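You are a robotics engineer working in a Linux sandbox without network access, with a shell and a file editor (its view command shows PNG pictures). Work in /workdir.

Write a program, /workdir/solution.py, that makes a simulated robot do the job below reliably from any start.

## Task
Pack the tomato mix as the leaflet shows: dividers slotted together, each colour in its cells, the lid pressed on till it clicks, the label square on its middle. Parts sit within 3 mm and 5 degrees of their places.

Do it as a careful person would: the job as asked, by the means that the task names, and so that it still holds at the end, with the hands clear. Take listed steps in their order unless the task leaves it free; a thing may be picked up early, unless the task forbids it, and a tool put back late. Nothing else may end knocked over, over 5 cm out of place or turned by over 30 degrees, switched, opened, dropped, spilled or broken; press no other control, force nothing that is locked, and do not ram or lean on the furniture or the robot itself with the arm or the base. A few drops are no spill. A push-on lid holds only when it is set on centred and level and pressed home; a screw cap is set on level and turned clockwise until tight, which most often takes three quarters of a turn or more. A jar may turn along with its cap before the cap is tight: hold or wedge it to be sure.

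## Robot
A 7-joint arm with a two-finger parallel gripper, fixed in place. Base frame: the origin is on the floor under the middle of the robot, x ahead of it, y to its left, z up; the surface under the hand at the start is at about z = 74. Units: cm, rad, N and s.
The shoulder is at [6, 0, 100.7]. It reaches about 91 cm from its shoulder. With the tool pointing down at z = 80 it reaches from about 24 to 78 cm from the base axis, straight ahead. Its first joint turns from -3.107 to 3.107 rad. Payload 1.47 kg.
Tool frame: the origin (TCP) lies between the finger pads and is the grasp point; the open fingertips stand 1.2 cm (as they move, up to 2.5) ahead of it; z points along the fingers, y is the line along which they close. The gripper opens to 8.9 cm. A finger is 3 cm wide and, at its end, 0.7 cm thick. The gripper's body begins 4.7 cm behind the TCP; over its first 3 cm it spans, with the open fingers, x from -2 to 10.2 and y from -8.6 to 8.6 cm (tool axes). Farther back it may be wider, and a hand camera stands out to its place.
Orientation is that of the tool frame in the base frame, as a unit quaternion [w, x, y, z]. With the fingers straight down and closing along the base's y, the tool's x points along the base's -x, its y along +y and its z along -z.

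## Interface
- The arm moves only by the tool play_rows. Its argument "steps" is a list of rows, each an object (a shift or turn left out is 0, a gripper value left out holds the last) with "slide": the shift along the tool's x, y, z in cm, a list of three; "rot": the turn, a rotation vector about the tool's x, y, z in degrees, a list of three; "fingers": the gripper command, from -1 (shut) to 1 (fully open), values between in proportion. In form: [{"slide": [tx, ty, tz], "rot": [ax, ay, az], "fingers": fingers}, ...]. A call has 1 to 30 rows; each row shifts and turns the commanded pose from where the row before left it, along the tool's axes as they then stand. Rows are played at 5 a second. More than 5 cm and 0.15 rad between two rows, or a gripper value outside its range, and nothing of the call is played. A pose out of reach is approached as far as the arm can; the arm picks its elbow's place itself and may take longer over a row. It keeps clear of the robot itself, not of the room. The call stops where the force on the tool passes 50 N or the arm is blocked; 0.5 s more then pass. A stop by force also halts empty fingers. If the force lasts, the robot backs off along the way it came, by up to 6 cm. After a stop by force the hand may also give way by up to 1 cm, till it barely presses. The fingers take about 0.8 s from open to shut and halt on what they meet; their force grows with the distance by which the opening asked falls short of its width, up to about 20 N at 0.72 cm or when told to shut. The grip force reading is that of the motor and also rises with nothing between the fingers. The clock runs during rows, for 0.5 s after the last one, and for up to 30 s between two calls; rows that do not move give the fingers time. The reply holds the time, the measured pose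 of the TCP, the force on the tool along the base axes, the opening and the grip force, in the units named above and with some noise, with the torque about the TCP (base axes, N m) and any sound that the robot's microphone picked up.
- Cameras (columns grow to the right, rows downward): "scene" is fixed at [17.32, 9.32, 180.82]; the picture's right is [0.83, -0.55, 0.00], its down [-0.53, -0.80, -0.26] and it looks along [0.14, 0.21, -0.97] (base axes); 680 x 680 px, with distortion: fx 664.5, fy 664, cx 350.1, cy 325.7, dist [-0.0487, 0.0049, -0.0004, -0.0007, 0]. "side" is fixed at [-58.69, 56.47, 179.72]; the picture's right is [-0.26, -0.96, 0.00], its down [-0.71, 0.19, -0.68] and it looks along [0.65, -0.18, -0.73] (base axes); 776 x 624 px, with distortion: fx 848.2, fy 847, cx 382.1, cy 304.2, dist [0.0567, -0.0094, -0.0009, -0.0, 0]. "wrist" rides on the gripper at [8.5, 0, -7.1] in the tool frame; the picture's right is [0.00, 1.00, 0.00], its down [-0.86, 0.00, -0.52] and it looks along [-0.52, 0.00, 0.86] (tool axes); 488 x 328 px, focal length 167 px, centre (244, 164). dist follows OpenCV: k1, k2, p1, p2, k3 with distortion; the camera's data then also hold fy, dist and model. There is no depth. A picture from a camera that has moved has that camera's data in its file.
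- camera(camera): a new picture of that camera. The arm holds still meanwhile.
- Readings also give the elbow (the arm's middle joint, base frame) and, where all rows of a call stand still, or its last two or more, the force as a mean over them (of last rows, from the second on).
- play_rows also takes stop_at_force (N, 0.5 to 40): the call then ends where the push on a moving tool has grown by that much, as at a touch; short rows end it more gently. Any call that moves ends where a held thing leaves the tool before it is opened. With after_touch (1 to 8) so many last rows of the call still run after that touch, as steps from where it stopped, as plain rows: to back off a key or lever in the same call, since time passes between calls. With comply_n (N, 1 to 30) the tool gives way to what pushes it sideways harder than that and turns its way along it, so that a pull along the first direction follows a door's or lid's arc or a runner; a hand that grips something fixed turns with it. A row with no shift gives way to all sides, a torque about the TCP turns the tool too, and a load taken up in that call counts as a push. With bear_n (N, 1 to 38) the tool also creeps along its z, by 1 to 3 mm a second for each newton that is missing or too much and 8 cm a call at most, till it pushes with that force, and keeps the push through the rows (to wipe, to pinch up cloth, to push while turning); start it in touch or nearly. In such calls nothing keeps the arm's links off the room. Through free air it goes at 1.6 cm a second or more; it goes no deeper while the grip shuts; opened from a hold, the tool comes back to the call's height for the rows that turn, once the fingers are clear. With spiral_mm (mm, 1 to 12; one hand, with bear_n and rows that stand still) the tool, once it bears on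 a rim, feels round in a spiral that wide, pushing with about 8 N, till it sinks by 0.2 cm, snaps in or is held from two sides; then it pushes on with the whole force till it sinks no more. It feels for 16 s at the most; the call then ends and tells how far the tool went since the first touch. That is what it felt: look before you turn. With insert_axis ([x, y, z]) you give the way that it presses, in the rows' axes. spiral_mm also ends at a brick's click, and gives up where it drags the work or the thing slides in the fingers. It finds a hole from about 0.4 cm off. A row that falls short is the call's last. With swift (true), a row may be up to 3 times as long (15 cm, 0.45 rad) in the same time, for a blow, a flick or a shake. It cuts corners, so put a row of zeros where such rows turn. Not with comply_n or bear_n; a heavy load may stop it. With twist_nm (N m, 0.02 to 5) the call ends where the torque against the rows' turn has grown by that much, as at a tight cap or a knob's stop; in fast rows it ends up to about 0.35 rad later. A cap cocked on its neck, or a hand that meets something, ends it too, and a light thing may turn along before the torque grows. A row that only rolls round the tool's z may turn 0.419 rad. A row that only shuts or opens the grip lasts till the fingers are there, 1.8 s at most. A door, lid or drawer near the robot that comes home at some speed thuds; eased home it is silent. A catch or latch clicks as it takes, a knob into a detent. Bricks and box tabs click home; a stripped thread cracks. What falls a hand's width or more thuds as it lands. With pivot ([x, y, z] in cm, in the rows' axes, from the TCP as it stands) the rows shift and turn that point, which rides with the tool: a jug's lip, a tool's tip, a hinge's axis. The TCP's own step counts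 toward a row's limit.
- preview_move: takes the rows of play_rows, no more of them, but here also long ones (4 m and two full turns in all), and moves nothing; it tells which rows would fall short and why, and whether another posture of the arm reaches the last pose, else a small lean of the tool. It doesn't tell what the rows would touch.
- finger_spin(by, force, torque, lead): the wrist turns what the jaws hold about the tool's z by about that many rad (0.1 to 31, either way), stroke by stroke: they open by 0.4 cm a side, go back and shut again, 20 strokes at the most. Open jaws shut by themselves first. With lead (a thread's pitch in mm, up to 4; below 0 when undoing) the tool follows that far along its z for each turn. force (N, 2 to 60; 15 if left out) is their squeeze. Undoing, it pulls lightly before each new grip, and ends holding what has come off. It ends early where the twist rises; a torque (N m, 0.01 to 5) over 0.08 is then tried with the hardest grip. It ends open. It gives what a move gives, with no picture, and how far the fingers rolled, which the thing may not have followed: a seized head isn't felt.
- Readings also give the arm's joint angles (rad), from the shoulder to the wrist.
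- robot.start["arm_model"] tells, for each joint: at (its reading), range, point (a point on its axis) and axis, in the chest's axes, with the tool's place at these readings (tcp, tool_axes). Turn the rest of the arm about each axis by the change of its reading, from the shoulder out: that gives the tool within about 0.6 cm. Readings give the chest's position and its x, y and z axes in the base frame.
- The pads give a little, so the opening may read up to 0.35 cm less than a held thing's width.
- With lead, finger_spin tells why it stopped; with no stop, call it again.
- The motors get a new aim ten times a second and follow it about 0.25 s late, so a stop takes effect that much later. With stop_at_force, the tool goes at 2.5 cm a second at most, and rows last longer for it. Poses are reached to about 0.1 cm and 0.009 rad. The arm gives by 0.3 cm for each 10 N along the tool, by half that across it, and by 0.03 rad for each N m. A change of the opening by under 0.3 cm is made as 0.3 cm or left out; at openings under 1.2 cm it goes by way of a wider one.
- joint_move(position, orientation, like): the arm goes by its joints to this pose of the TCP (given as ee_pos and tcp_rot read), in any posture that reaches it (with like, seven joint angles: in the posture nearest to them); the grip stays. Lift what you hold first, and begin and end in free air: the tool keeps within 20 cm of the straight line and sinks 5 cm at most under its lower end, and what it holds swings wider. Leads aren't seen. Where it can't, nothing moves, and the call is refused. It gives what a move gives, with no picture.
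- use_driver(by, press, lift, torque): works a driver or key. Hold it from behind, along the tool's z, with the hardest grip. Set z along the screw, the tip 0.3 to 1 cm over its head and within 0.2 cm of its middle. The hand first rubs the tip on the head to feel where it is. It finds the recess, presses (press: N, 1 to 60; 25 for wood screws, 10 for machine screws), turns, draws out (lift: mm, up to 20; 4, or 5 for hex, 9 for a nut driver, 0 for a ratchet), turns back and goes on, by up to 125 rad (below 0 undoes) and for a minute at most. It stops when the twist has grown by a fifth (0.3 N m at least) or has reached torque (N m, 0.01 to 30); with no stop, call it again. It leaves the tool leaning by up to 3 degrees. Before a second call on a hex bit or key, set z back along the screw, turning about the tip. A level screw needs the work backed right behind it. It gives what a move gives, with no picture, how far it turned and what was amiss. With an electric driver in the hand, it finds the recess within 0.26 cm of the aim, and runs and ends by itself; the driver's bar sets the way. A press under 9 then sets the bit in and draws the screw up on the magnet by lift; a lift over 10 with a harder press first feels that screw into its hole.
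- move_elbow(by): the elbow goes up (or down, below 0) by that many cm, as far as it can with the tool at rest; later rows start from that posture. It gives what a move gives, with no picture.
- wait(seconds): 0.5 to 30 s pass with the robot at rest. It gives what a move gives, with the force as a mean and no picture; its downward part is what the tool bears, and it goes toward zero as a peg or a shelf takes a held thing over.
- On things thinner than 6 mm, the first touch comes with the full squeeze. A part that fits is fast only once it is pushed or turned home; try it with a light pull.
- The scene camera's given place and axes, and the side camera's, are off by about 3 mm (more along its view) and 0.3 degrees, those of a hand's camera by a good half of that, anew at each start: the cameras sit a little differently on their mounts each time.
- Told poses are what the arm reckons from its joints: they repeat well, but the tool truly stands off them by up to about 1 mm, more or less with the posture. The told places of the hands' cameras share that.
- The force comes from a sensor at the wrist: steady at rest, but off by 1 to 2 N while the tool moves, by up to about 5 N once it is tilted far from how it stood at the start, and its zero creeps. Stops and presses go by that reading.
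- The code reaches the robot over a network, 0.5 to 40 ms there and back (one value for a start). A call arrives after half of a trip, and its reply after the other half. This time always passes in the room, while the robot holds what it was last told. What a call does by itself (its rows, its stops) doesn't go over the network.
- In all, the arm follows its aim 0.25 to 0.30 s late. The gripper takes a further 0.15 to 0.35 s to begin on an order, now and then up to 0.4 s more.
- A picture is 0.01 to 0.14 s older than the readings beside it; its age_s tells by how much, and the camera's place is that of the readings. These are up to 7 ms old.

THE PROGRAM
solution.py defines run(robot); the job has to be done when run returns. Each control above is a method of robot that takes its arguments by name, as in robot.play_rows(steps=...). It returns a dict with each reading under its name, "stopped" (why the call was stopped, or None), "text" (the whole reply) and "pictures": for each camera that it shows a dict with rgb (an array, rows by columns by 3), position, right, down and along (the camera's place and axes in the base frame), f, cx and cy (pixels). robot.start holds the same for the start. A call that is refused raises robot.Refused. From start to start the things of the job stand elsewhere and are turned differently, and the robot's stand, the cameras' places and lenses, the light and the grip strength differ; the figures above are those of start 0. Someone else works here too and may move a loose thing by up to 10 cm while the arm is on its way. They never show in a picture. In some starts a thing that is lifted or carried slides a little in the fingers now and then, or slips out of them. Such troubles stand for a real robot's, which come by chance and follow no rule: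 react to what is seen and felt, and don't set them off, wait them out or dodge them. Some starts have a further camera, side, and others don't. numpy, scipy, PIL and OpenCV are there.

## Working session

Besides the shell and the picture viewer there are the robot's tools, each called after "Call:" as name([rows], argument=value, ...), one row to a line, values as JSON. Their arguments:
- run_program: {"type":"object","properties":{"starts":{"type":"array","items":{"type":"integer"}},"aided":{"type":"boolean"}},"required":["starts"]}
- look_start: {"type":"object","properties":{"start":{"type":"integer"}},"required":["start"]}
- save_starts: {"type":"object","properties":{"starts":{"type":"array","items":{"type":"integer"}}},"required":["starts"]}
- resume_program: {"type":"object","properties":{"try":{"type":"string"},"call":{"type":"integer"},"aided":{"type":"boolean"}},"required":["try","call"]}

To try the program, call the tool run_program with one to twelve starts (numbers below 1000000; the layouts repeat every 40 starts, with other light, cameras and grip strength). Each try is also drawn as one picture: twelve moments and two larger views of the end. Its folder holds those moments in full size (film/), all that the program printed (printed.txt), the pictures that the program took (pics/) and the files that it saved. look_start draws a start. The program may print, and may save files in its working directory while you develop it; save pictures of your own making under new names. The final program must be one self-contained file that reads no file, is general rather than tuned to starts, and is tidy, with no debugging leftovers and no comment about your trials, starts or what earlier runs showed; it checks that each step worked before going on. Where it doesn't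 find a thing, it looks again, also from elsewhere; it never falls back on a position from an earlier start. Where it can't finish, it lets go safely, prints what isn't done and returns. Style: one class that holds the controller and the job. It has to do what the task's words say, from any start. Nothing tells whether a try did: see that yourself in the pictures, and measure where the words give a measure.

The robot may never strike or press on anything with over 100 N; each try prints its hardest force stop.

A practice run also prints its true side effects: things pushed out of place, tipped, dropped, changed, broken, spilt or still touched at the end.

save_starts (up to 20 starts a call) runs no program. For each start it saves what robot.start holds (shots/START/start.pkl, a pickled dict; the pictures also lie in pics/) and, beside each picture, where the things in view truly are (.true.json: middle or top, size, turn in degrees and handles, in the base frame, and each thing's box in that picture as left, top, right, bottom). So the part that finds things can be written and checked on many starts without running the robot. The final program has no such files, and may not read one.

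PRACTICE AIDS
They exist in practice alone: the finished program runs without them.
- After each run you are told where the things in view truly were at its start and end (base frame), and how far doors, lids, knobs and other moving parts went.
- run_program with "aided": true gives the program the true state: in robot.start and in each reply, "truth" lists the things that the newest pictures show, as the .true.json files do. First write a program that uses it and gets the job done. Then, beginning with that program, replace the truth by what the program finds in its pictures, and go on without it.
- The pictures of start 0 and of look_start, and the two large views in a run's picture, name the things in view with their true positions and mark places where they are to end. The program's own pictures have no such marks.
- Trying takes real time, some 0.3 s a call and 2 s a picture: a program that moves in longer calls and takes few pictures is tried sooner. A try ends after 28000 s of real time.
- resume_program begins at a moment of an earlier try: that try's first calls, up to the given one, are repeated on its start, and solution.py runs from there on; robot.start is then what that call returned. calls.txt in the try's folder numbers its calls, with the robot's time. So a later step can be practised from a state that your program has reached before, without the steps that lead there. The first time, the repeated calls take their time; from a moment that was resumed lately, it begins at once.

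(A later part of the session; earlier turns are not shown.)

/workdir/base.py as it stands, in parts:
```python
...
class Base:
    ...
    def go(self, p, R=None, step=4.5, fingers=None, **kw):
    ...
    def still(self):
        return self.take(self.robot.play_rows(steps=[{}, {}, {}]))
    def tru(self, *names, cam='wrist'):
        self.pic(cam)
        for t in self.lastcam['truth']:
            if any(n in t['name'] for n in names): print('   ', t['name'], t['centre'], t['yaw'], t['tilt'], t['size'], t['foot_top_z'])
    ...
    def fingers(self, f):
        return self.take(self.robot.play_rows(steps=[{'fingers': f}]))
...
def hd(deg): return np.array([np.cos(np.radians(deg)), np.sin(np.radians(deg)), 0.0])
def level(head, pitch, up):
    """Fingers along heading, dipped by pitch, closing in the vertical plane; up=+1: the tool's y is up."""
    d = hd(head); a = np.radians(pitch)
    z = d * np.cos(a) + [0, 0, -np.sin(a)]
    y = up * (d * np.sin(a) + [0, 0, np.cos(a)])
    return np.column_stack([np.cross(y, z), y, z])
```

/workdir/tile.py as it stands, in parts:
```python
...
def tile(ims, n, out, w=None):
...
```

```bash
cd /workdir; ls; cat base.py; echo ------; cat explore.py
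```

```text
base.py
explore.py
geo.py
iktest.py
last.sh
lastl.sh
pics
runs
shots
show.py
solution.py
start0
tile.py
tr.py
v
import numpy as np, cv2
from scipy.spatial.transform import Rotation as Rot

def down(yaw, lean=0.0):
    """Tool axes with the fingers down and the tool's x (the camera's side) at heading yaw."""
    c, s = np.cos(yaw), np.sin(yaw)
    R = np.array([[c, s, 0], [s, -c, 0], [0, 0, -1.0]])
    return R @ Rot.from_rotvec([0, lean, 0]).as_matrix()

KNOWN = ['stopped', 'text', 't', 'ee_pos', 'tcp_rot', 'ft_force', 'torque', 'opening', 'gripper_force', 'joint angles', 'elbow', "joints allow a turn about the tool's z of", 'chest position', 'chest axes', 'truth', 'pictures']
class Base:
    def __init__(self, robot):
        self.robot = robot
        self.take(robot.start)
        self.cp, self.cR = self.p.copy(), self.R.copy()
        import pickle; self.K = Kin(robot.start if 'arm_model' in robot.start else pickle.load(open('/workdir/shots/0/start.pkl', 'rb')))
        self.grip = None
    def take(self, r):
        self.r = r
        self.p = np.array(r['ee_pos'], float)
        w, x, y, z = r['tcp_rot']
        self.R = Rot.from_quat([x, y, z, w]).as_matrix()
        return r
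    def rows(self, p, R=None, step=4.5, turn=0.14, p0=None, R0=None):
        p0 = self.cp if p0 is None else p0
        R0 = self.cR if R0 is None else R0
        R = R0 if R is None else R
        rv = Rot.from_matrix(R0.T @ R).as_rotvec()
        d = np.asarray(p, float) - p0
        n = max(1, int(np.ceil(max(np.linalg.norm(d) / step, np.linalg.norm(rv) / turn))))
        out = []
        for k in range(n):
            Rk = R0 @ Rot.from_rotvec(rv * k / n).as_matrix()
            out.append({'slide': (Rk.T @ d / n).tolist(), 'rot': np.degrees(rv / n).tolist()})
        return out
    def go(self, p, R=None, step=4.5, fingers=None, **kw):
        rows = self.rows(p, R, step)
        if fingers is not None: rows[0]['fingers'] = fingers
        for k in range(0, len(rows), 30):
            r = self.take(self.robot.play_rows(steps=rows[k:k + 30], **kw))
            if r['stopped']: break
        p = np.asarray(p, float)
        if r['stopped']:
            d = p - self.cp
            if 'changed by as much' in r['stopped'] and np.linalg.norm(d) > 1e-6:
                t = (self.p - self.cp) @ d / (d @ d)
                if R is not None: self.cR = self.cR @ Rot.from_rotvec(Rot.from_matrix(self.cR.T @ R).as_rotvec() * t).as_matrix()
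                self.cp = self.cp + t * d
            else:
                print('STOP', r['stopped']); self.cp, self.cR = self.p.copy(), self.R.copy()
        else:
            self.cp = p
            if R is not None: self.cR = R
        if 'sound' in r['text'] or 'heard' in r['text']: print('SOUND', [l for l in r['text'].split('\n') if 'sound' in l or 'heard' in l])
        return r
    def goj(self, p, R):
        q, e = self.K.posture(p, R)
        return self.jm(p, R, q)
    def dz(self, d, **kw):
        return self.go(self.cp + [0, 0, d], **kw)
    def width(self, w):
        return self.fingers(w / 8.9 * 2 - 1)
    def still(self):
        return self.take(self.robot.play_rows(steps=[{}, {}, {}]))
    def tru(self, *names, cam='wrist'):
        self.pic(cam)
        for t in self.lastcam['truth']:
            if any(n in t['name'] for n in names): print('   ', t['name'], t['centre'], t['yaw'], t['tilt'], t['size'], t['foot_top_z'])
    def jm(self, p, R, like=None):
        x, y, z, w = Rot.from_matrix(R).as_quat()
        self.cp, self.cR = np.array(p, float), R
        kw = {} if like is None else {'like': list(like)}
        return self.take(self.robot.joint_move(position=list(map(float, p)), orientation=[w, x, y, z], **kw))
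    def fingers(self, f):
        return self.take(self.robot.play_rows(steps=[{'fingers': f}]))
    def pic(self, c='wrist'):
        r = self.robot.camera(camera=c); self.lastcam = r; return r['pictures'][c]
    def say(self, tag=''):
        r = self.r
        print(tag, 't', r['t'], 'p', r['ee_pos'], 'F', r['ft_force'], 'T', r['torque'], 'o', r['opening'], 'g', r['gripper_force'], 'stop', (r['stopped'] or '')[:40], {k: v for k, v in r.items() if k not in KNOWN and 'stopped' not in k and k != 'mean force'})

class Kin:
    def __init__(self, start):
        m = start['arm_model']
        self.at = np.array(m['at']); self.lim = np.array(m['range'])
        o = np.array(start['chest position'])
        self.pt = np.array(m['point']) + o; self.ax = np.array(m['axis'])
        self.ax /= np.linalg.norm(self.ax, axis=1)[:, None]
        self.tcp = np.array(m['tcp']) + o
        self.tool = Rot.from_matrix(np.array(m['tool_axes']).T).as_matrix()
    def fk(self, q):
        R, t = np.eye(3), np.zeros(3); P, A = [], []
        for p, a, d in zip(self.pt, self.ax, q - self.at):
            P.append(R @ p + t); A.append(R @ a)
            S = cv2.Rodrigues(a * d)[0]
            t = t + R @ (p - S @ p); R = R @ S
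        return R @ self.tcp + t, R @ self.tool, np.array(P), np.array(A)
    def ik(self, p, R, q0, n=120):
        q = np.array(q0, float); q0 = q.copy()
        for k in range(n):
            pk, Rk, P, A = self.fk(q)
            e = np.r_[(p - pk) / 30, cv2.Rodrigues(R @ Rk.T)[0].ravel()]
            J = np.vstack([np.cross(A, pk - P).T / 30, A.T])
            Ji = J.T @ np.linalg.inv(J @ J.T + 1e-3 * np.eye(6))
            z = np.zeros(7); z[2] = q0[2] - q[2]
            dq = Ji @ e + (np.eye(7) - Ji @ J) @ z * (0.5 if k < n - 20 else 0)
            q = np.clip(q + dq * min(1, 0.3 / (np.abs(dq).max() + 1e-9)), self.lim[:, 0] + .05, self.lim[:, 1] - .05)
            if np.abs(dq).max() < 1e-4: break
        return q, np.linalg.norm(e) * 30
    def posture(self, p, R):
        az = np.arctan2(p[1], p[0] - 6); h = np.arctan2(R[1, 0], R[0, 0])
        return self.ik(np.asarray(p, float), R, [az, 0.3, 0, 1.5, 0, 1.2, (az - h + np.pi) % (2 * np.pi) - np.pi])
def things(r):
    T = {}
    for t in r['truth']: T.setdefault(t['name'], []).append(t)
    return T
def hd(deg): return np.array([np.cos(np.radians(deg)), np.sin(np.radians(deg)), 0.0])
def level(head, pitch, up):
    """Fingers along heading, dipped by pitch, closing in the vertical plane; up=+1: the tool's y is up."""
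    d = hd(head); a = np.radians(pitch)
    z = d * np.cos(a) + [0, 0, -np.sin(a)]
    y = up * (d * np.sin(a) + [0, 0, np.cos(a)])
    return np.column_stack([np.cross(y, z), y, z])
------
def run(robot):
    b = Base(robot)
    L = np.array([5.4, 62.8, 81.0]); ly = -64
    d = hd(ly + 90); up = np.array([0, 0, 1.0]); s = hd(ly)
    edge = L - d * 0.7
    def pose(off, pitch=5, rv=(0, 0, 0), **kw):
        R = Rot.from_rotvec(np.radians(rv)).as_matrix() @ level(ly + 90, pitch, 1)
        b.go(edge + off - R[:, 2] * (2.47 + 0.25), R, **{'step': 0.3, **kw})
    pose(0 * d); b.still(); F0 = np.array(b.r['mean force']); T0 = np.array(b.r['torque'])
    def rep(tag):
        b.still(); F = np.array(b.r['mean force']) - F0; T = np.array(b.r['torque']) - T0
        print(tag, 'F', round(F @ d, 1), round(F @ s, 1), round(F[2], 1), 'T', round(T @ d, 2), round(T @ s, 2), round(T[2], 2), b.r['opening'], b.r.get('heard')); b.tru('label')
    b.fingers(-1); rep('grip')
    for k in (0.2, 0.4, 0.6):
        pose(-up * k); rep('down')
    for k in (0.2, 0.4, 0.6):
        pose(-up * 0.6 - d * k); rep('down+out')
    pose(0 * d); rep('back')
    for a in (2, 4, 7):
        pose(up * a * 0.04, rv=d * a); rep('roll')
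    pose(0 * d); rep('back')
    for a in (2, 5):
        pose(0 * d, rv=up * a); rep('yaw')
    pose(0 * d); rep('back')
    pose(up * 3 - d * 3, step=5); rep('fast')
    print(' '*2000)
```

```bash
cd /workdir; cat tr.py geo.py show.py tile.py last.sh lastl.sh; ls runs; cat shots/0/pics/000_scene.true.json | head -c 5000
```

```text
import json,pickle,glob,numpy as np
def truth(s):
    T={}
    for c in ['scene','side','wrist']:
        try: j=json.load(open(f'/workdir/shots/{s}/pics/000_{c}.true.json'))
        except: continue
        for t in j['things']:
            T[(t['name'],tuple(t['centre']))]=t
    return list(T.values())
def start(s): return pickle.load(open(f'/workdir/shots/{s}/start.pkl','rb'))
import numpy as np, cv2
def Kd(c): return np.array([[c['f'],0,c['cx']],[0,c.get('fy',c['f']),c['cy']],[0,0,1.]]), np.array(c.get('dist',[0]*5),float)
def axes(c): return np.array([c['right'],c['down'],c['along']],float)
def back(c,uv,z):
    K,D=Kd(c); n=cv2.undistortPoints(np.array(uv,float).reshape(-1,1,2),K,D).reshape(-1,2)
    d=np.c_[n,np.ones(len(n))]@axes(c); o=np.array(c['position'],float)
    return o+d*((z-o[2])/d[:,2])[:,None]
def proj(c,P):
    K,D=Kd(c); X=(np.array(P,float).reshape(-1,3)-c['position'])@axes(c).T
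    return cv2.projectPoints(X,np.zeros(3),np.zeros(3),K,D)[0].reshape(-1,2)
def ortho(c,z,x0,x1,y0,y1,res):
    xs=np.arange(x1,x0,-res); ys=np.arange(y1,y0,-res)
    X,Y=np.meshgrid(xs,ys,indexing='ij'); uv=proj(c,np.c_[X.ravel(),Y.ravel(),np.full(X.size,z)]).reshape(*X.shape,2).astype('f4')
    return cv2.remap(c['rgb'],uv[...,0],uv[...,1],cv2.INTER_LINEAR)
import sys,glob
from tile import *
# show.py run scale ncol names...
run,sc,n=sys.argv[1],float(sys.argv[2]),int(sys.argv[3])
d=glob.glob(f'runs/{run}*')[0]
ims=[]
for a in sys.argv[4:]:
    crop=None
    if ':' in a: a,c=a.split(':'); crop=list(map(int,c.split(',')))
    f=sorted(glob.glob(f'{d}/pics/{a}*.png')+glob.glob(f'{d}/{a}*.png')+glob.glob(f'{d}/{a}*.jpg'))[0]
    i=cv2.imread(f)
    if crop: i=i[crop[1]:crop[3],crop[0]:crop[2]]
    i=cv2.resize(i,None,fx=sc,fy=sc,interpolation=cv2.INTER_CUBIC)
    cv2.putText(i,a,(4,14),0,0.5,(255,0,255),1)
    ims.append(i)
tile(ims,n,'v/a.png')
import sys, cv2, numpy as np
def tile(ims, n, out, w=None):
    H=max(i.shape[0] for i in ims); W=max(i.shape[1] for i in ims)
    rows=(len(ims)+n-1)//n
    T=np.zeros((rows*H,n*W,3),np.uint8)
    for k,i in enumerate(ims):
        T[k//n*H:k//n*H+i.shape[0],k%n*W:k%n*W+i.shape[1]]=i
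    if w: T=cv2.resize(T,(w,int(T.shape[0]*w/T.shape[1])),interpolation=cv2.INTER_AREA)
    cv2.imwrite(out,T)
d=$(ls -d /workdir/runs/* | tail -1); grep -v '^ *$' $d/printed.txt | cut -c1-220; ls $d/pics | grep png | sed 's/.png//' | tr '\n' ' '; echo; tail -2 $d/calls.txt
sh /workdir/last.sh | sed 's/\[7.2, 12.0, 7.3\]//; s/\[6.0, 4.2, 0.0\]//; s/narrow label dispenser/D/; s/tomato label/L/' | tr '\n' '~' | sed 's/~    / /g' | tr '~' '\n'
003_start0
004_start0
005_start0
006_start0
007_start0
008_start0
009_start0
010_start0
011_start0
012_start0
013_start0
014_start0
015_start0
{"time_s": 0.0, "things": [{"name": "long divider", "centre": [56.3, 10.7, 76.1], "size": [19.0, 0.2, 3.0], "yaw": -56.0, "tilt": 0, "foot_top_z": [74.6, 77.6], "box": [488, 333, 604, 381]}, {"name": "short divider", "centre": [46.3, 4.0, 76.1], "size": [9.3, 0.2, 3.0], "yaw": -56.0, "tilt": 0, "foot_top_z": [74.6, 77.6], "box": [491, 412, 551, 438]}, {"name": "short divider", "centre": [49.7, 6.3, 76.1], "size": [9.3, 0.2, 3.0], "yaw": -56.0, "tilt": 0, "foot_top_z": [74.6, 77.6], "box": [500, 389, 559, 415]}, {"name": "short divider", "centre": [53.0, 8.5, 76.1], "size": [9.3, 0.2, 3.0], "yaw": -56.0, "tilt": 0, "foot_top_z": [74.6, 77.6], "box": [509, 366, 567, 392]}, {"name": "cocktail tomato", "centre": [20.3, 42.6, 76.0], "size": [3.6, 3.4, 3.2], "yaw": -126.0, "tilt": 0, "foot_top_z": [74.4, 77.6], "box": [242, 307, 262, 328]}, {"name": "cocktail tomato", "centre": [22.9, 57.6, 76.0], "size": [3.6, 3.4, 3.2], "yaw": -79.0, "tilt": 0, "foot_top_z": [74.4, 77.6], "box": [210, 229, 230, 249]}, {"name": "cocktail tomato", "centre": [10.8, 41.2, 76.0], "size": [3.6, 3.4, 3.2], "yaw": -32.0, "tilt": 0, "foot_top_z": [74.4, 77.6], "box": [197, 345, 218, 366]}, {"name": "cocktail tomato", "centre":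 [24.3, 48.1, 76.0], "size": [3.6, 3.4, 3.2], "yaw": 15.0, "tilt": 0, "foot_top_z": [74.4, 77.6], "box": [246, 268, 267, 289]}, {"name": "cocktail tomato", "centre": [28.4, 53.6, 76.0], "size": [3.6, 3.4, 3.2], "yaw": 62.0, "tilt": 0, "foot_top_z": [74.4, 77.6], "box": [249, 230, 270, 251]}, {"name": "cocktail tomato", "centre": [14.8, 46.6, 76.0], "size": [3.6, 3.4, 3.2], "yaw": 109.0, "tilt": 0, "foot_top_z": [74.4, 77.6], "box": [201, 305, 222, 327]}, {"name": "cocktail tomato", "centre": [18.9, 52.1, 76.0], "size": [3.6, 3.4, 3.2], "yaw": 156.0, "tilt": 0, "foot_top_z": [74.4, 77.6], "box": [205, 266, 227, 288]}, {"name": "cocktail tomato", "centre": [16.3, 37.1, 76.0], "size": [3.6, 3.4, 3.2], "yaw": -157.0, "tilt": 0, "foot_top_z": [74.4, 77.6], "box": [238, 347, 261, 368]}, {"name": "tomato label", "centre": [5.4, 62.8, 81.0], "size": [6.0, 4.2, 0.0], "yaw": -64.0, "tilt": 0, "foot_top_z": [81.0, 81.1], "box": [82, 238, 127, 277]}, {"name": "domed lid", "centre": [69.4, 31.2, 75.0], "size": [20.5, 10.8, 2.1], "yaw": 141.0, "tilt": 0, "foot_top_z": [74.0, 76.1], "box": [469, 191, 587, 257]}, {"name": "cell punnet", "centre": [37.5, 33.9, 76.6], "size": [19.8, 10.0, 4.0], "yaw": -45.0, "tilt": 0, "foot_top_z": [74.6, 78.6], "box": [387, 274, 434, 317]}, {"name": "pulp tray", "centre": [19.6, 47.4, 74.7], "size": [15.0, 29.0, 1.4], "yaw": -36.0, "tilt": 0, "foot_top_z": [74.0, 75.4], "box": [181, 216, 286, 386]}]}
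```

View /workdir/start0/pics/000_scene.png

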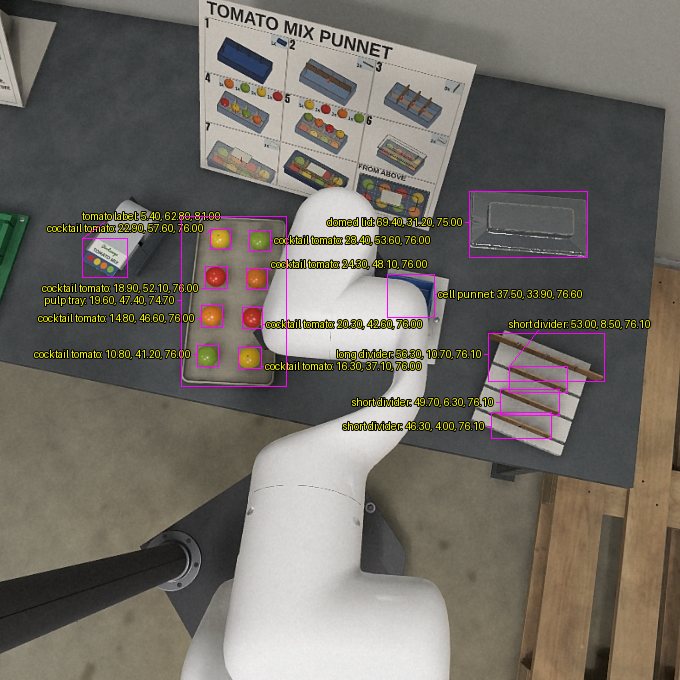

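```bash
cd /workdir; cat runs/014_start0/calls.txt | head -12; ls runs/015_start0/pics | head -60 | tr '\n' ' '; cat runs/011_start0/calls.txt | sed -n 305,320p; grep -v '^ *$' runs/015_start0/printed.txt | cut -c1-200
```

```text
1 3.4 s joint_move
2 5.1 s play_rows
3 7.7 s joint_move
4 8.9 s play_rows
5 11.4 s play_rows
6 12.6 s play_rows
7 14.5 s play_rows
8 15.7 s play_rows
9 15.7 s camera
10 16.4 s play_rows
11 17.6 s play_rows
12 17.6 s camera
015_wrist.json 015_wrist.png 018_wrist.json 018_wrist.png 021_wrist.json 021_wrist.png 025_wrist.json 025_wrist.png 028_wrist.json 028_wrist.png 031_wrist.json 031_wrist.png 035_wrist.json 035_wrist.png 038_wrist.json 038_wrist.png 041_wrist.json 041_wrist.png 045_wrist.json 045_wrist.png 048_wrist.json 048_wrist.png 051_wrist.json 051_wrist.png 055_wrist.json 055_wrist.png 058_wrist.json 058_wrist.png 061_wrist.json 061_wrist.png 065_wrist.json 065_wrist.png 305 358.4 s play_rows
306 358.4 s camera
307 358.5 s camera
308 361.4 s play_rows
309 362.6 s play_rows
310 363.9 s play_rows
311 366.5 s joint_move
312 367.6 s play_rows
313 367.6 s camera
314 367.7 s camera
315 370.9 s play_rows
316 370.9 s camera
317 372.2 s play_rows
318 372.2 s camera
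319 372.2 s camera
320 373.8 s play_rows
grip F 0.5 -0.0 2.5 T 0.06 0.06 -0.07 0.05 None
    tomato label [5.4, 62.8, 81.1] -64.0 0 [6.0, 4.2, 0.0] [81.0, 81.2]
    narrow label dispenser [10.5, 65.4, 77.6] -64.0 0 [7.2, 12.0, 7.3] [74.0, 81.2]
down F -0.7 1.3 6.1 T -0.03 0.17 -0.12 0.05 None
    tomato label [5.4, 62.9, 81.1] -64.0 0 [6.0, 4.2, 0.0] [81.0, 81.2]
    narrow label dispenser [10.5, 65.4, 77.6] -64.0 0 [7.2, 12.0, 7.3] [74.0, 81.2]
down F -1.5 2.5 9.7 T -0.11 0.26 -0.11 0.05 None
    tomato label [5.4, 62.9, 81.1] -64.0 0 [6.0, 4.2, 0.0] [81.0, 81.2]
    narrow label dispenser [10.5, 65.4, 77.6] -64.0 0 [7.2, 12.0, 7.3] [74.0, 81.2]
down F -2.4 4.2 13.4 T -0.1 0.36 -0.18 0.05 None
    tomato label [5.4, 62.9, 81.1] -64.0 0 [6.0, 4.2, 0.0] [81.0, 81.1]
    narrow label dispenser [10.5, 65.4, 77.6] -64.0 0 [7.2, 12.0, 7.3] [74.0, 81.2]
down+out F 0.6 2.2 12.7 T -0.1 0.34 -0.01 0.05 None
    tomato label [5.4, 62.9, 81.1] -64.0 0 [6.0, 4.2, 0.0] [81.0, 81.1]
    narrow label dispenser [10.5, 65.4, 77.6] -64.0 0 [7.2, 12.0, 7.3] [74.0, 81.2]
down+out F 2.1 2.3 12.5 T -0.12 0.34 -0.12 0.05 None
    tomato label [5.4, 62.9, 81.1] -64.0 0 [6.0, 4.2, 0.0] [81.0, 81.1]
    narrow label dispenser [10.5, 65.4, 77.6] -64.0 0 [7.2, 12.0, 7.3] [74.0, 81.2]
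down+out F 5.0 0.6 11.7 T -0.11 0.32 -0.02 0.05 None
    tomato label [5.4, 62.9, 81.1] -64.0 0 [6.0, 4.2, 0.0] [81.0, 81.1]
    narrow label dispenser [10.5, 65.4, 77.6] -64.0 0 [7.2, 12.0, 7.3] [74.0, 81.2]
back F -0.1 -0.1 3.6 T -0.03 0.03 -0.18 0.05 None
    tomato label [5.4, 62.9, 81.1] -64.0 0 [6.0, 4.2, 0.0] [81.0, 81.2]
    narrow label dispenser [10.5, 65.4, 77.6] -64.0 0 [7.2, 12.0, 7.3] [74.0, 81.2]
roll F 0.5 -0.9 1.2 T -0.32 -0.05 -0.12 0.08 None
    tomato label [5.4, 62.9, 81.1] -64.0 0 [6.0, 4.2, 0.0] [81.0, 81.3]
    narrow label dispenser [10.5, 65.4, 77.6] -64.0 0 [7.2, 12.0, 7.3] [74.0, 81.2]
roll F 0.4 0.1 0.5 T -0.01 -0.06 0.0 0.05 None
    tomato label [5.3, 62.8, 81.5] -64.0 16 [6.0, 4.2, 0.0] [80.9, 82.1]
    narrow label dispenser [10.5, 65.4, 77.6] -64.0 0 [7.2, 12.0, 7.3] [74.0, 81.2]
roll F 0.0 0.1 0.6 T -0.01 -0.04 0.02 0.05 None
    tomato label [5.3, 62.8, 81.8] -63.0 22 [6.0, 4.2, 0.0] [80.9, 82.6]
    narrow label dispenser [10.5, 65.4, 77.6] -64.0 0 [7.2, 12.0, 7.3] [74.0, 81.2]
back F 0.3 -0.3 0.4 T -0.0 -0.04 -0.02 0.05 None
    tomato label [5.3, 62.8, 81.3] -63.0 17 [6.0, 4.2, 0.0] [80.9, 81.7]
    narrow label dispenser [10.5, 65.4, 77.6] -64.0 0 [7.2, 12.0, 7.3] [74.0, 81.2]
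yaw F 0.2 0.1 1.1 T -0.01 -0.08 -0.01 0.05 None
    tomato label [5.3, 62.8, 81.5] -61.0 24 [6.0, 4.2, 0.0] [80.9, 82.1]
    narrow label dispenser [10.5, 65.4, 77.6] -64.0 0 [7.2, 12.0, 7.3] [74.0, 81.2]
yaw F -0.7 0.5 1.2 T 0.03 -0.09 0.2 0.05 None
    tomato label [5.3, 62.9, 81.1] -58.0 2 [6.0, 4.2, 0.0] [81.0, 81.2]
    narrow label dispenser [10.5, 65.4, 77.6] -64.0 0 [7.2, 12.0, 7.3] [74.0, 81.2]
back F -0.3 -0.1 0.8 T -0.01 -0.1 -0.01 0.05 None
    tomato label [5.3, 62.8, 81.3] -63.0 16 [6.0, 4.2, 0.0] [80.9, 81.7]
    narrow label dispenser [10.5, 65.4, 77.6] -64.0 0 [7.2, 12.0, 7.3] [74.0, 81.2]
fast F 0.3 0.0 0.4 T 0.0 -0.08 -0.02 0.05 None
    tomato label [2.7, 61.5, 83.8] -63.0 6 [6.0, 4.2, 0.0] [83.6, 84.1]
    narrow label dispenser [10.5, 65.4, 77.6] -64.0 0 [7.2, 12.0, 7.3] [74.0, 81.2]
```

```bash
cd /workdir; cat > explore.py <<'EOF'
def run(robot):
    b = Base(robot)
    L = np.array([5.4, 62.8, 81.0]); ly = -64
    d = hd(ly + 90); up = np.array([0, 0, 1.0]); s = hd(ly)
    edge = L - d * 0.7
    print(b.p, b.R.round(2))
    def pose(off, pitch=5, rv=(0, 0, 0), **kw):
        R = Rot.from_rotvec(np.radians(rv)).as_matrix() @ level(ly + 90, pitch, 1)
        b.go(edge + off - R[:, 2] * (2.47 + 0.25), R, **{'step': 0.3, **kw})
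    pose(0 * d); b.still(); F0 = np.array(b.r['mean force']); T0 = np.array(b.r['torque'])
    def rep(tag):
        b.still(); F = np.array(b.r['mean force']) - F0; T = np.array(b.r['torque']) - T0
        print(tag, 'F', round(F @ d, 1), round(F @ s, 1), round(F[2], 1), 'T', round(T @ d, 2), round(T @ s, 2), round(T[2], 2), b.r['opening'], b.r.get('heard')); b.tru('label')
    b.fingers(-1); rep('grip')
    for a in (1, 2, 3, 4, 5, 6, 8):
        pose(up * a * 0.04, rv=d * a); rep('roll%d' % a)
    pose(up * 3 - d * 3, step=5); rep('fast')
    print(' '*2000)
EOF
cat base.py explore.py > solution.py
```

```text
(no output)
```

Call:
resume_program(try="014_start0", call=6, aided=true)

```text
start 0: the program ran to its end; ended at 33 s after 29 calls; force stops 0; side effects: mix label is still touched; picture: runs/016_start0/film.png
truly, at the start (base frame, cm): long divider middle [56.3, 10.7, 76.1], turned -56.0 degrees; short divider middle [46.3, 4.0, 76.1], turned -56.0 degrees; short divider middle [49.7, 6.3, 76.1], turned -56.0 degrees; short divider middle [53.0, 8.5, 76.1], turned -56.0 degrees; cocktail tomato middle [20.3, 42.6, 76.0], turned -126.0 degrees; cocktail tomato middle [22.9, 57.6, 76.0], turned -79.0 degrees; cocktail tomato middle [10.8, 41.2, 76.0], turned -32.0 degrees; cocktail tomato middle [24.3, 48.1, 76.0], turned 15.0 degrees; cocktail tomato middle [28.4, 53.6, 76.0], turned 62.0 degrees; cocktail tomato middle [14.8, 46.6, 76.0], turned 109.0 degrees; cocktail tomato middle [18.9, 52.1, 76.0], turned 156.0 degrees; cocktail tomato middle [16.3, 37.1, 76.0], turned -157.0 degrees; tomato label middle [5.4, 62.8, 81.0], turned -64.0 degrees; domed lid middle [69.4, 31.2, 75.0], turned 141.0 degrees; cell punnet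 middle [37.5, 33.9, 76.6], turned -45.0 degrees; pulp tray middle [19.6, 47.4, 74.7], turned -36.0 degrees
truly, at the end (base frame, cm): long divider middle [56.3, 10.7, 76.1], turned -56.0 degrees; short divider middle [46.3, 4.0, 76.1], turned -56.0 degrees; short divider middle [49.7, 6.3, 76.1], turned -56.0 degrees; short divider middle [53.0, 8.5, 76.1], turned -56.0 degrees; cocktail tomato middle [20.3, 42.6, 76.0], turned -126.0 degrees; cocktail tomato middle [22.9, 57.6, 76.0], turned -79.0 degrees; cocktail tomato middle [10.8, 41.2, 76.0], turned -32.0 degrees; cocktail tomato middle [24.3, 48.1, 76.0], turned 15.0 degrees; cocktail tomato middle [28.4, 53.6, 76.0], turned 62.0 degrees; cocktail tomato middle [14.8, 46.6, 76.0], turned 109.0 degrees; cocktail tomato middle [18.9, 52.1, 76.0], turned 156.0 degrees; cocktail tomato middle [16.3, 37.1, 76.0], turned -157.0 degrees; tomato label middle [2.7, 61.5, 83.9], turned -63.0 degrees; domed lid middle [69.4, 31.2, 75.0], turned 141.0 degrees; narrow label dispenser middle [10.5, 65.4, 77.6], turned -64.0 degrees; pulp tray middle [19.6, 47.4, 74.7], turned -36.0 degrees
82.3]
    narrow label dispenser [10.5, 65.4, 77.6] -64.0 0 [7.2, 12.0, 7.3] [74.0, 81.2]
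roll8 F -0.2 -0.1 0.5 T -0.0 -0.04 -0.05 0.05 None
    tomato label [5.4, 62.8, 81.8] -63.0 20 [6.0, 4.2, 0.0] [80.9, 82.6]
    narrow label dispenser [10.5, 65.4, 77.6] -64.0 0 [7.2, 12.0, 7.3] [74.0, 81.2]
fast F 0.4 0.1 0.2 T 0.0 -0.05 0.0 0.05 None
    tomato label [2.7, 61.5, 83.9] -63.0 6 [6.0, 4.2, 0.0] [83.7, 84.1]
    narrow label dispenser [10.5, 65.4, 77.6] -64.0 0 [7.2, 12.0, 7.3] [74.0, 81.2]
```

```bash
cd /workdir; sh lastl.sh
```

```text
[ 2.25 61.25 81.82] [[-0.44  0.19  0.88]
 [ 0.9   0.09  0.43]
 [ 0.    0.98 -0.21]]
grip F 0.5 -0.0 2.5 T 0.06 0.06 -0.07 0.05 None L [5.4, 62.8, 81.1] -64.0 0  [81.0, 81.2] D [10.5, 65.4, 77.6] -64.0 0  [74.0, 81.2]
roll1 F 0.1 -0.4 3.1 T -0.21 0.07 -0.13 0.05 None L [5.4, 62.8, 81.1] -64.0 0  [81.0, 81.2] D [10.5, 65.4, 77.6] -64.0 0  [74.0, 81.2]
roll2 F 0.1 -0.6 1.3 T -0.32 -0.03 -0.1 0.08 None L [5.4, 62.8, 81.1] -64.0 0  [81.0, 81.3] D [10.5, 65.4, 77.6] -64.0 0  [74.0, 81.2]
roll3 F -0.0 -0.2 0.7 T -0.31 -0.04 0.02 0.13 None L [5.4, 62.8, 81.1] -64.0 0  [81.0, 81.3] D [10.5, 65.4, 77.6] -64.0 0  [74.0, 81.2]
roll4 F 0.4 -0.2 0.1 T 0.0 0.0 -0.03 0.05 None L [5.4, 62.8, 81.4] -64.0 11  [80.9, 81.9] D [10.5, 65.4, 77.6] -64.0 0  [74.0, 81.2]
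roll5 F 0.4 0.0 0.3 T -0.01 -0.03 0.0 0.05 None L [5.4, 62.8, 81.6] -64.0 18  [80.9, 82.3] D [10.5, 65.4, 77.6] -64.0 0  [74.0, 81.2]
roll6 F -0.1 0.0 0.3 T 0.0 0.0 -0.04 0.05 None L [5.4, 62.8, 81.6] -63.0 17  [80.9, 82.3] D [10.5, 65.4, 77.6] -64.0 0  [74.0, 81.2]
roll8 F -0.2 -0.1 0.5 T -0.0 -0.04 -0.05 0.05 None L [5.4, 62.8, 81.8] -63.0 20  [80.9, 82.6] D [10.5, 65.4, 77.6] -64.0 0  [74.0, 81.2]
fast F 0.4 0.1 0.2 T 0.0 -0.05 0.0 0.05 None L [2.7, 61.5, 83.9] -63.0 6  [83.7, 84.1] D [10.5, 65.4, 77.6] -64.0 0  [74.0, 81.2]
016_wrist 019_wrist 022_wrist 026_wrist 029_wrist 032_wrist 036_wrist 039_wrist 042_wrist 
34 32.8 s play_rows
35 32.8 s camera
```

```bash
cd /workdir; ls runs/011_start0/pics runs/012_start0/pics | tr '\n' ' '; python3 show.py 016 1.6 2 016 029 036 042
```

```text
runs/011_start0/pics: 359_wrist.json 359_wrist.png 360_side.json 360_side.png 362_wrist.json 362_wrist.png 364_wrist.json 364_wrist.png 365_side.json 365_side.png 367_wrist.json 367_wrist.png 369_wrist.json 369_wrist.png 371_wrist.json 371_wrist.png 374_wrist.json 374_wrist.png 376_wrist.json 376_wrist.png 378_wrist.json 378_wrist.png 379_side.json 379_side.png 380_scene.json 380_scene.png  runs/012_start0/pics: 364_wrist.json 364_wrist.png 368_wrist.json 368_wrist.png 371_wrist.json 371_wrist.png 374_wrist.json 374_wrist.png 377_wrist.json 377_wrist.png 380_wrist.json 380_wrist.png 383_wrist.json 383_wrist.png 386_wrist.json 386_wrist.png 389_wrist.json 389_wrist.png 392_wrist.json 392_wrist.png 395_wrist.json 395_wrist.png 396_side.json 396_side.png 399_wrist.json 399_wrist.png 400_side.json 400_side.png 401_scene.json 401_scene.png 
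```

View /workdir/v/a.png

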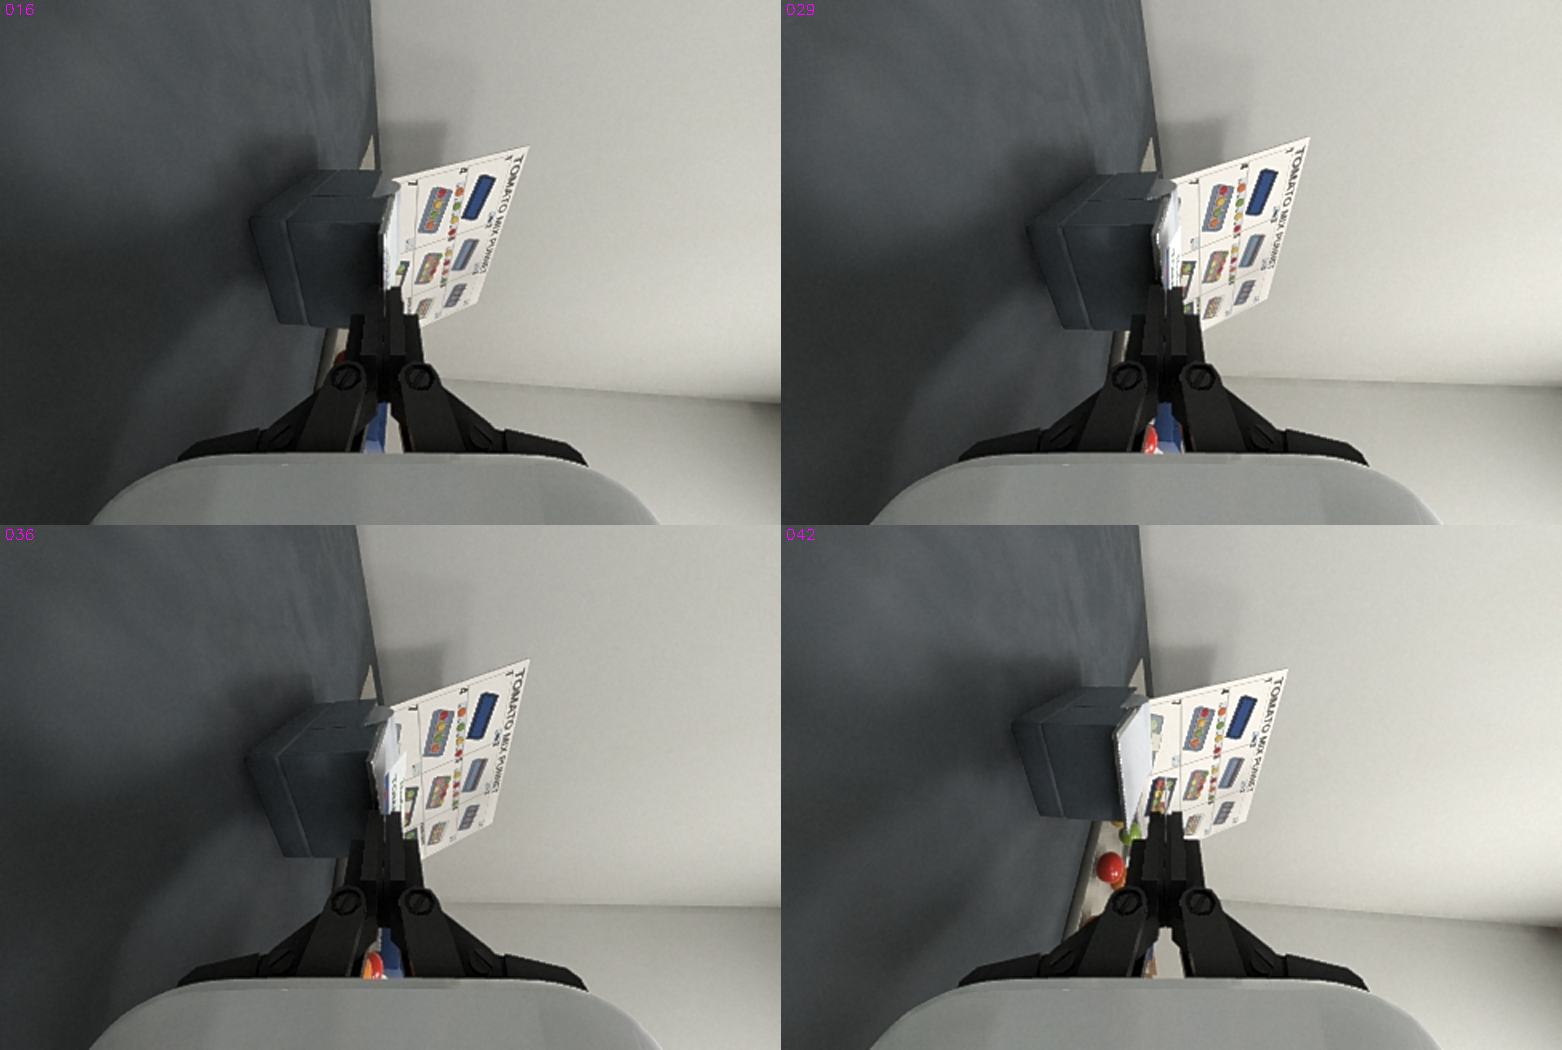

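```bash
cd /workdir; ls v pics | head -40; for r in 003 004 005 006; do echo $r; ls runs/${r}_start0/pics | grep png | tr '\n' ' '; done; python3 - <<'EOF'
import cv2
from tile import tile
ims=[]
for s in (0,):
    i=cv2.imread(f'shots/{s}/pics/000_scene.png'); ims.append(cv2.resize(i[0:230,190:490],None,fx=4,fy=4,interpolation=cv2.INTER_CUBIC))
tile(ims,1,'v/a.png')
EOF
```

```text
pics:

v:
a.png
b.png
003
000_scene.png 000_side.png 000_wrist.png 002_wrist.png 004
000_scene.png 000_side.png 000_wrist.png 002_wrist.png 004_wrist.png 007_wrist.png 009_wrist.png 011_wrist.png 014_wrist.png 016_wrist.png 018_wrist.png 020_wrist.png 023_wrist.png 025_wrist.png 027_wrist.png 029_wrist.png 030_scene.png 031_side.png 033_wrist.png 035_wrist.png 038_wrist.png 040_wrist.png 043_wrist.png 045_wrist.png 047_wrist.png 048_scene.png 049_side.png 005
000_scene.png 000_side.png 000_wrist.png 009_wrist.png 011_wrist.png 014_wrist.png 019_wrist.png 025_wrist.png 030_wrist.png 066_wrist.png 006
000_scene.png 000_side.png 000_wrist.png 
```

```bash
cd /workdir; python3 - <<'EOF'
import cv2
from tile import tile
ims=[]
for s in (0,5,9,12):
    i=cv2.imread(f'shots/{s}/pics/000_scene.png'); ims.append(i)
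tile(ims,2,'v/a.png')
EOF
```

```text
(no output)
```

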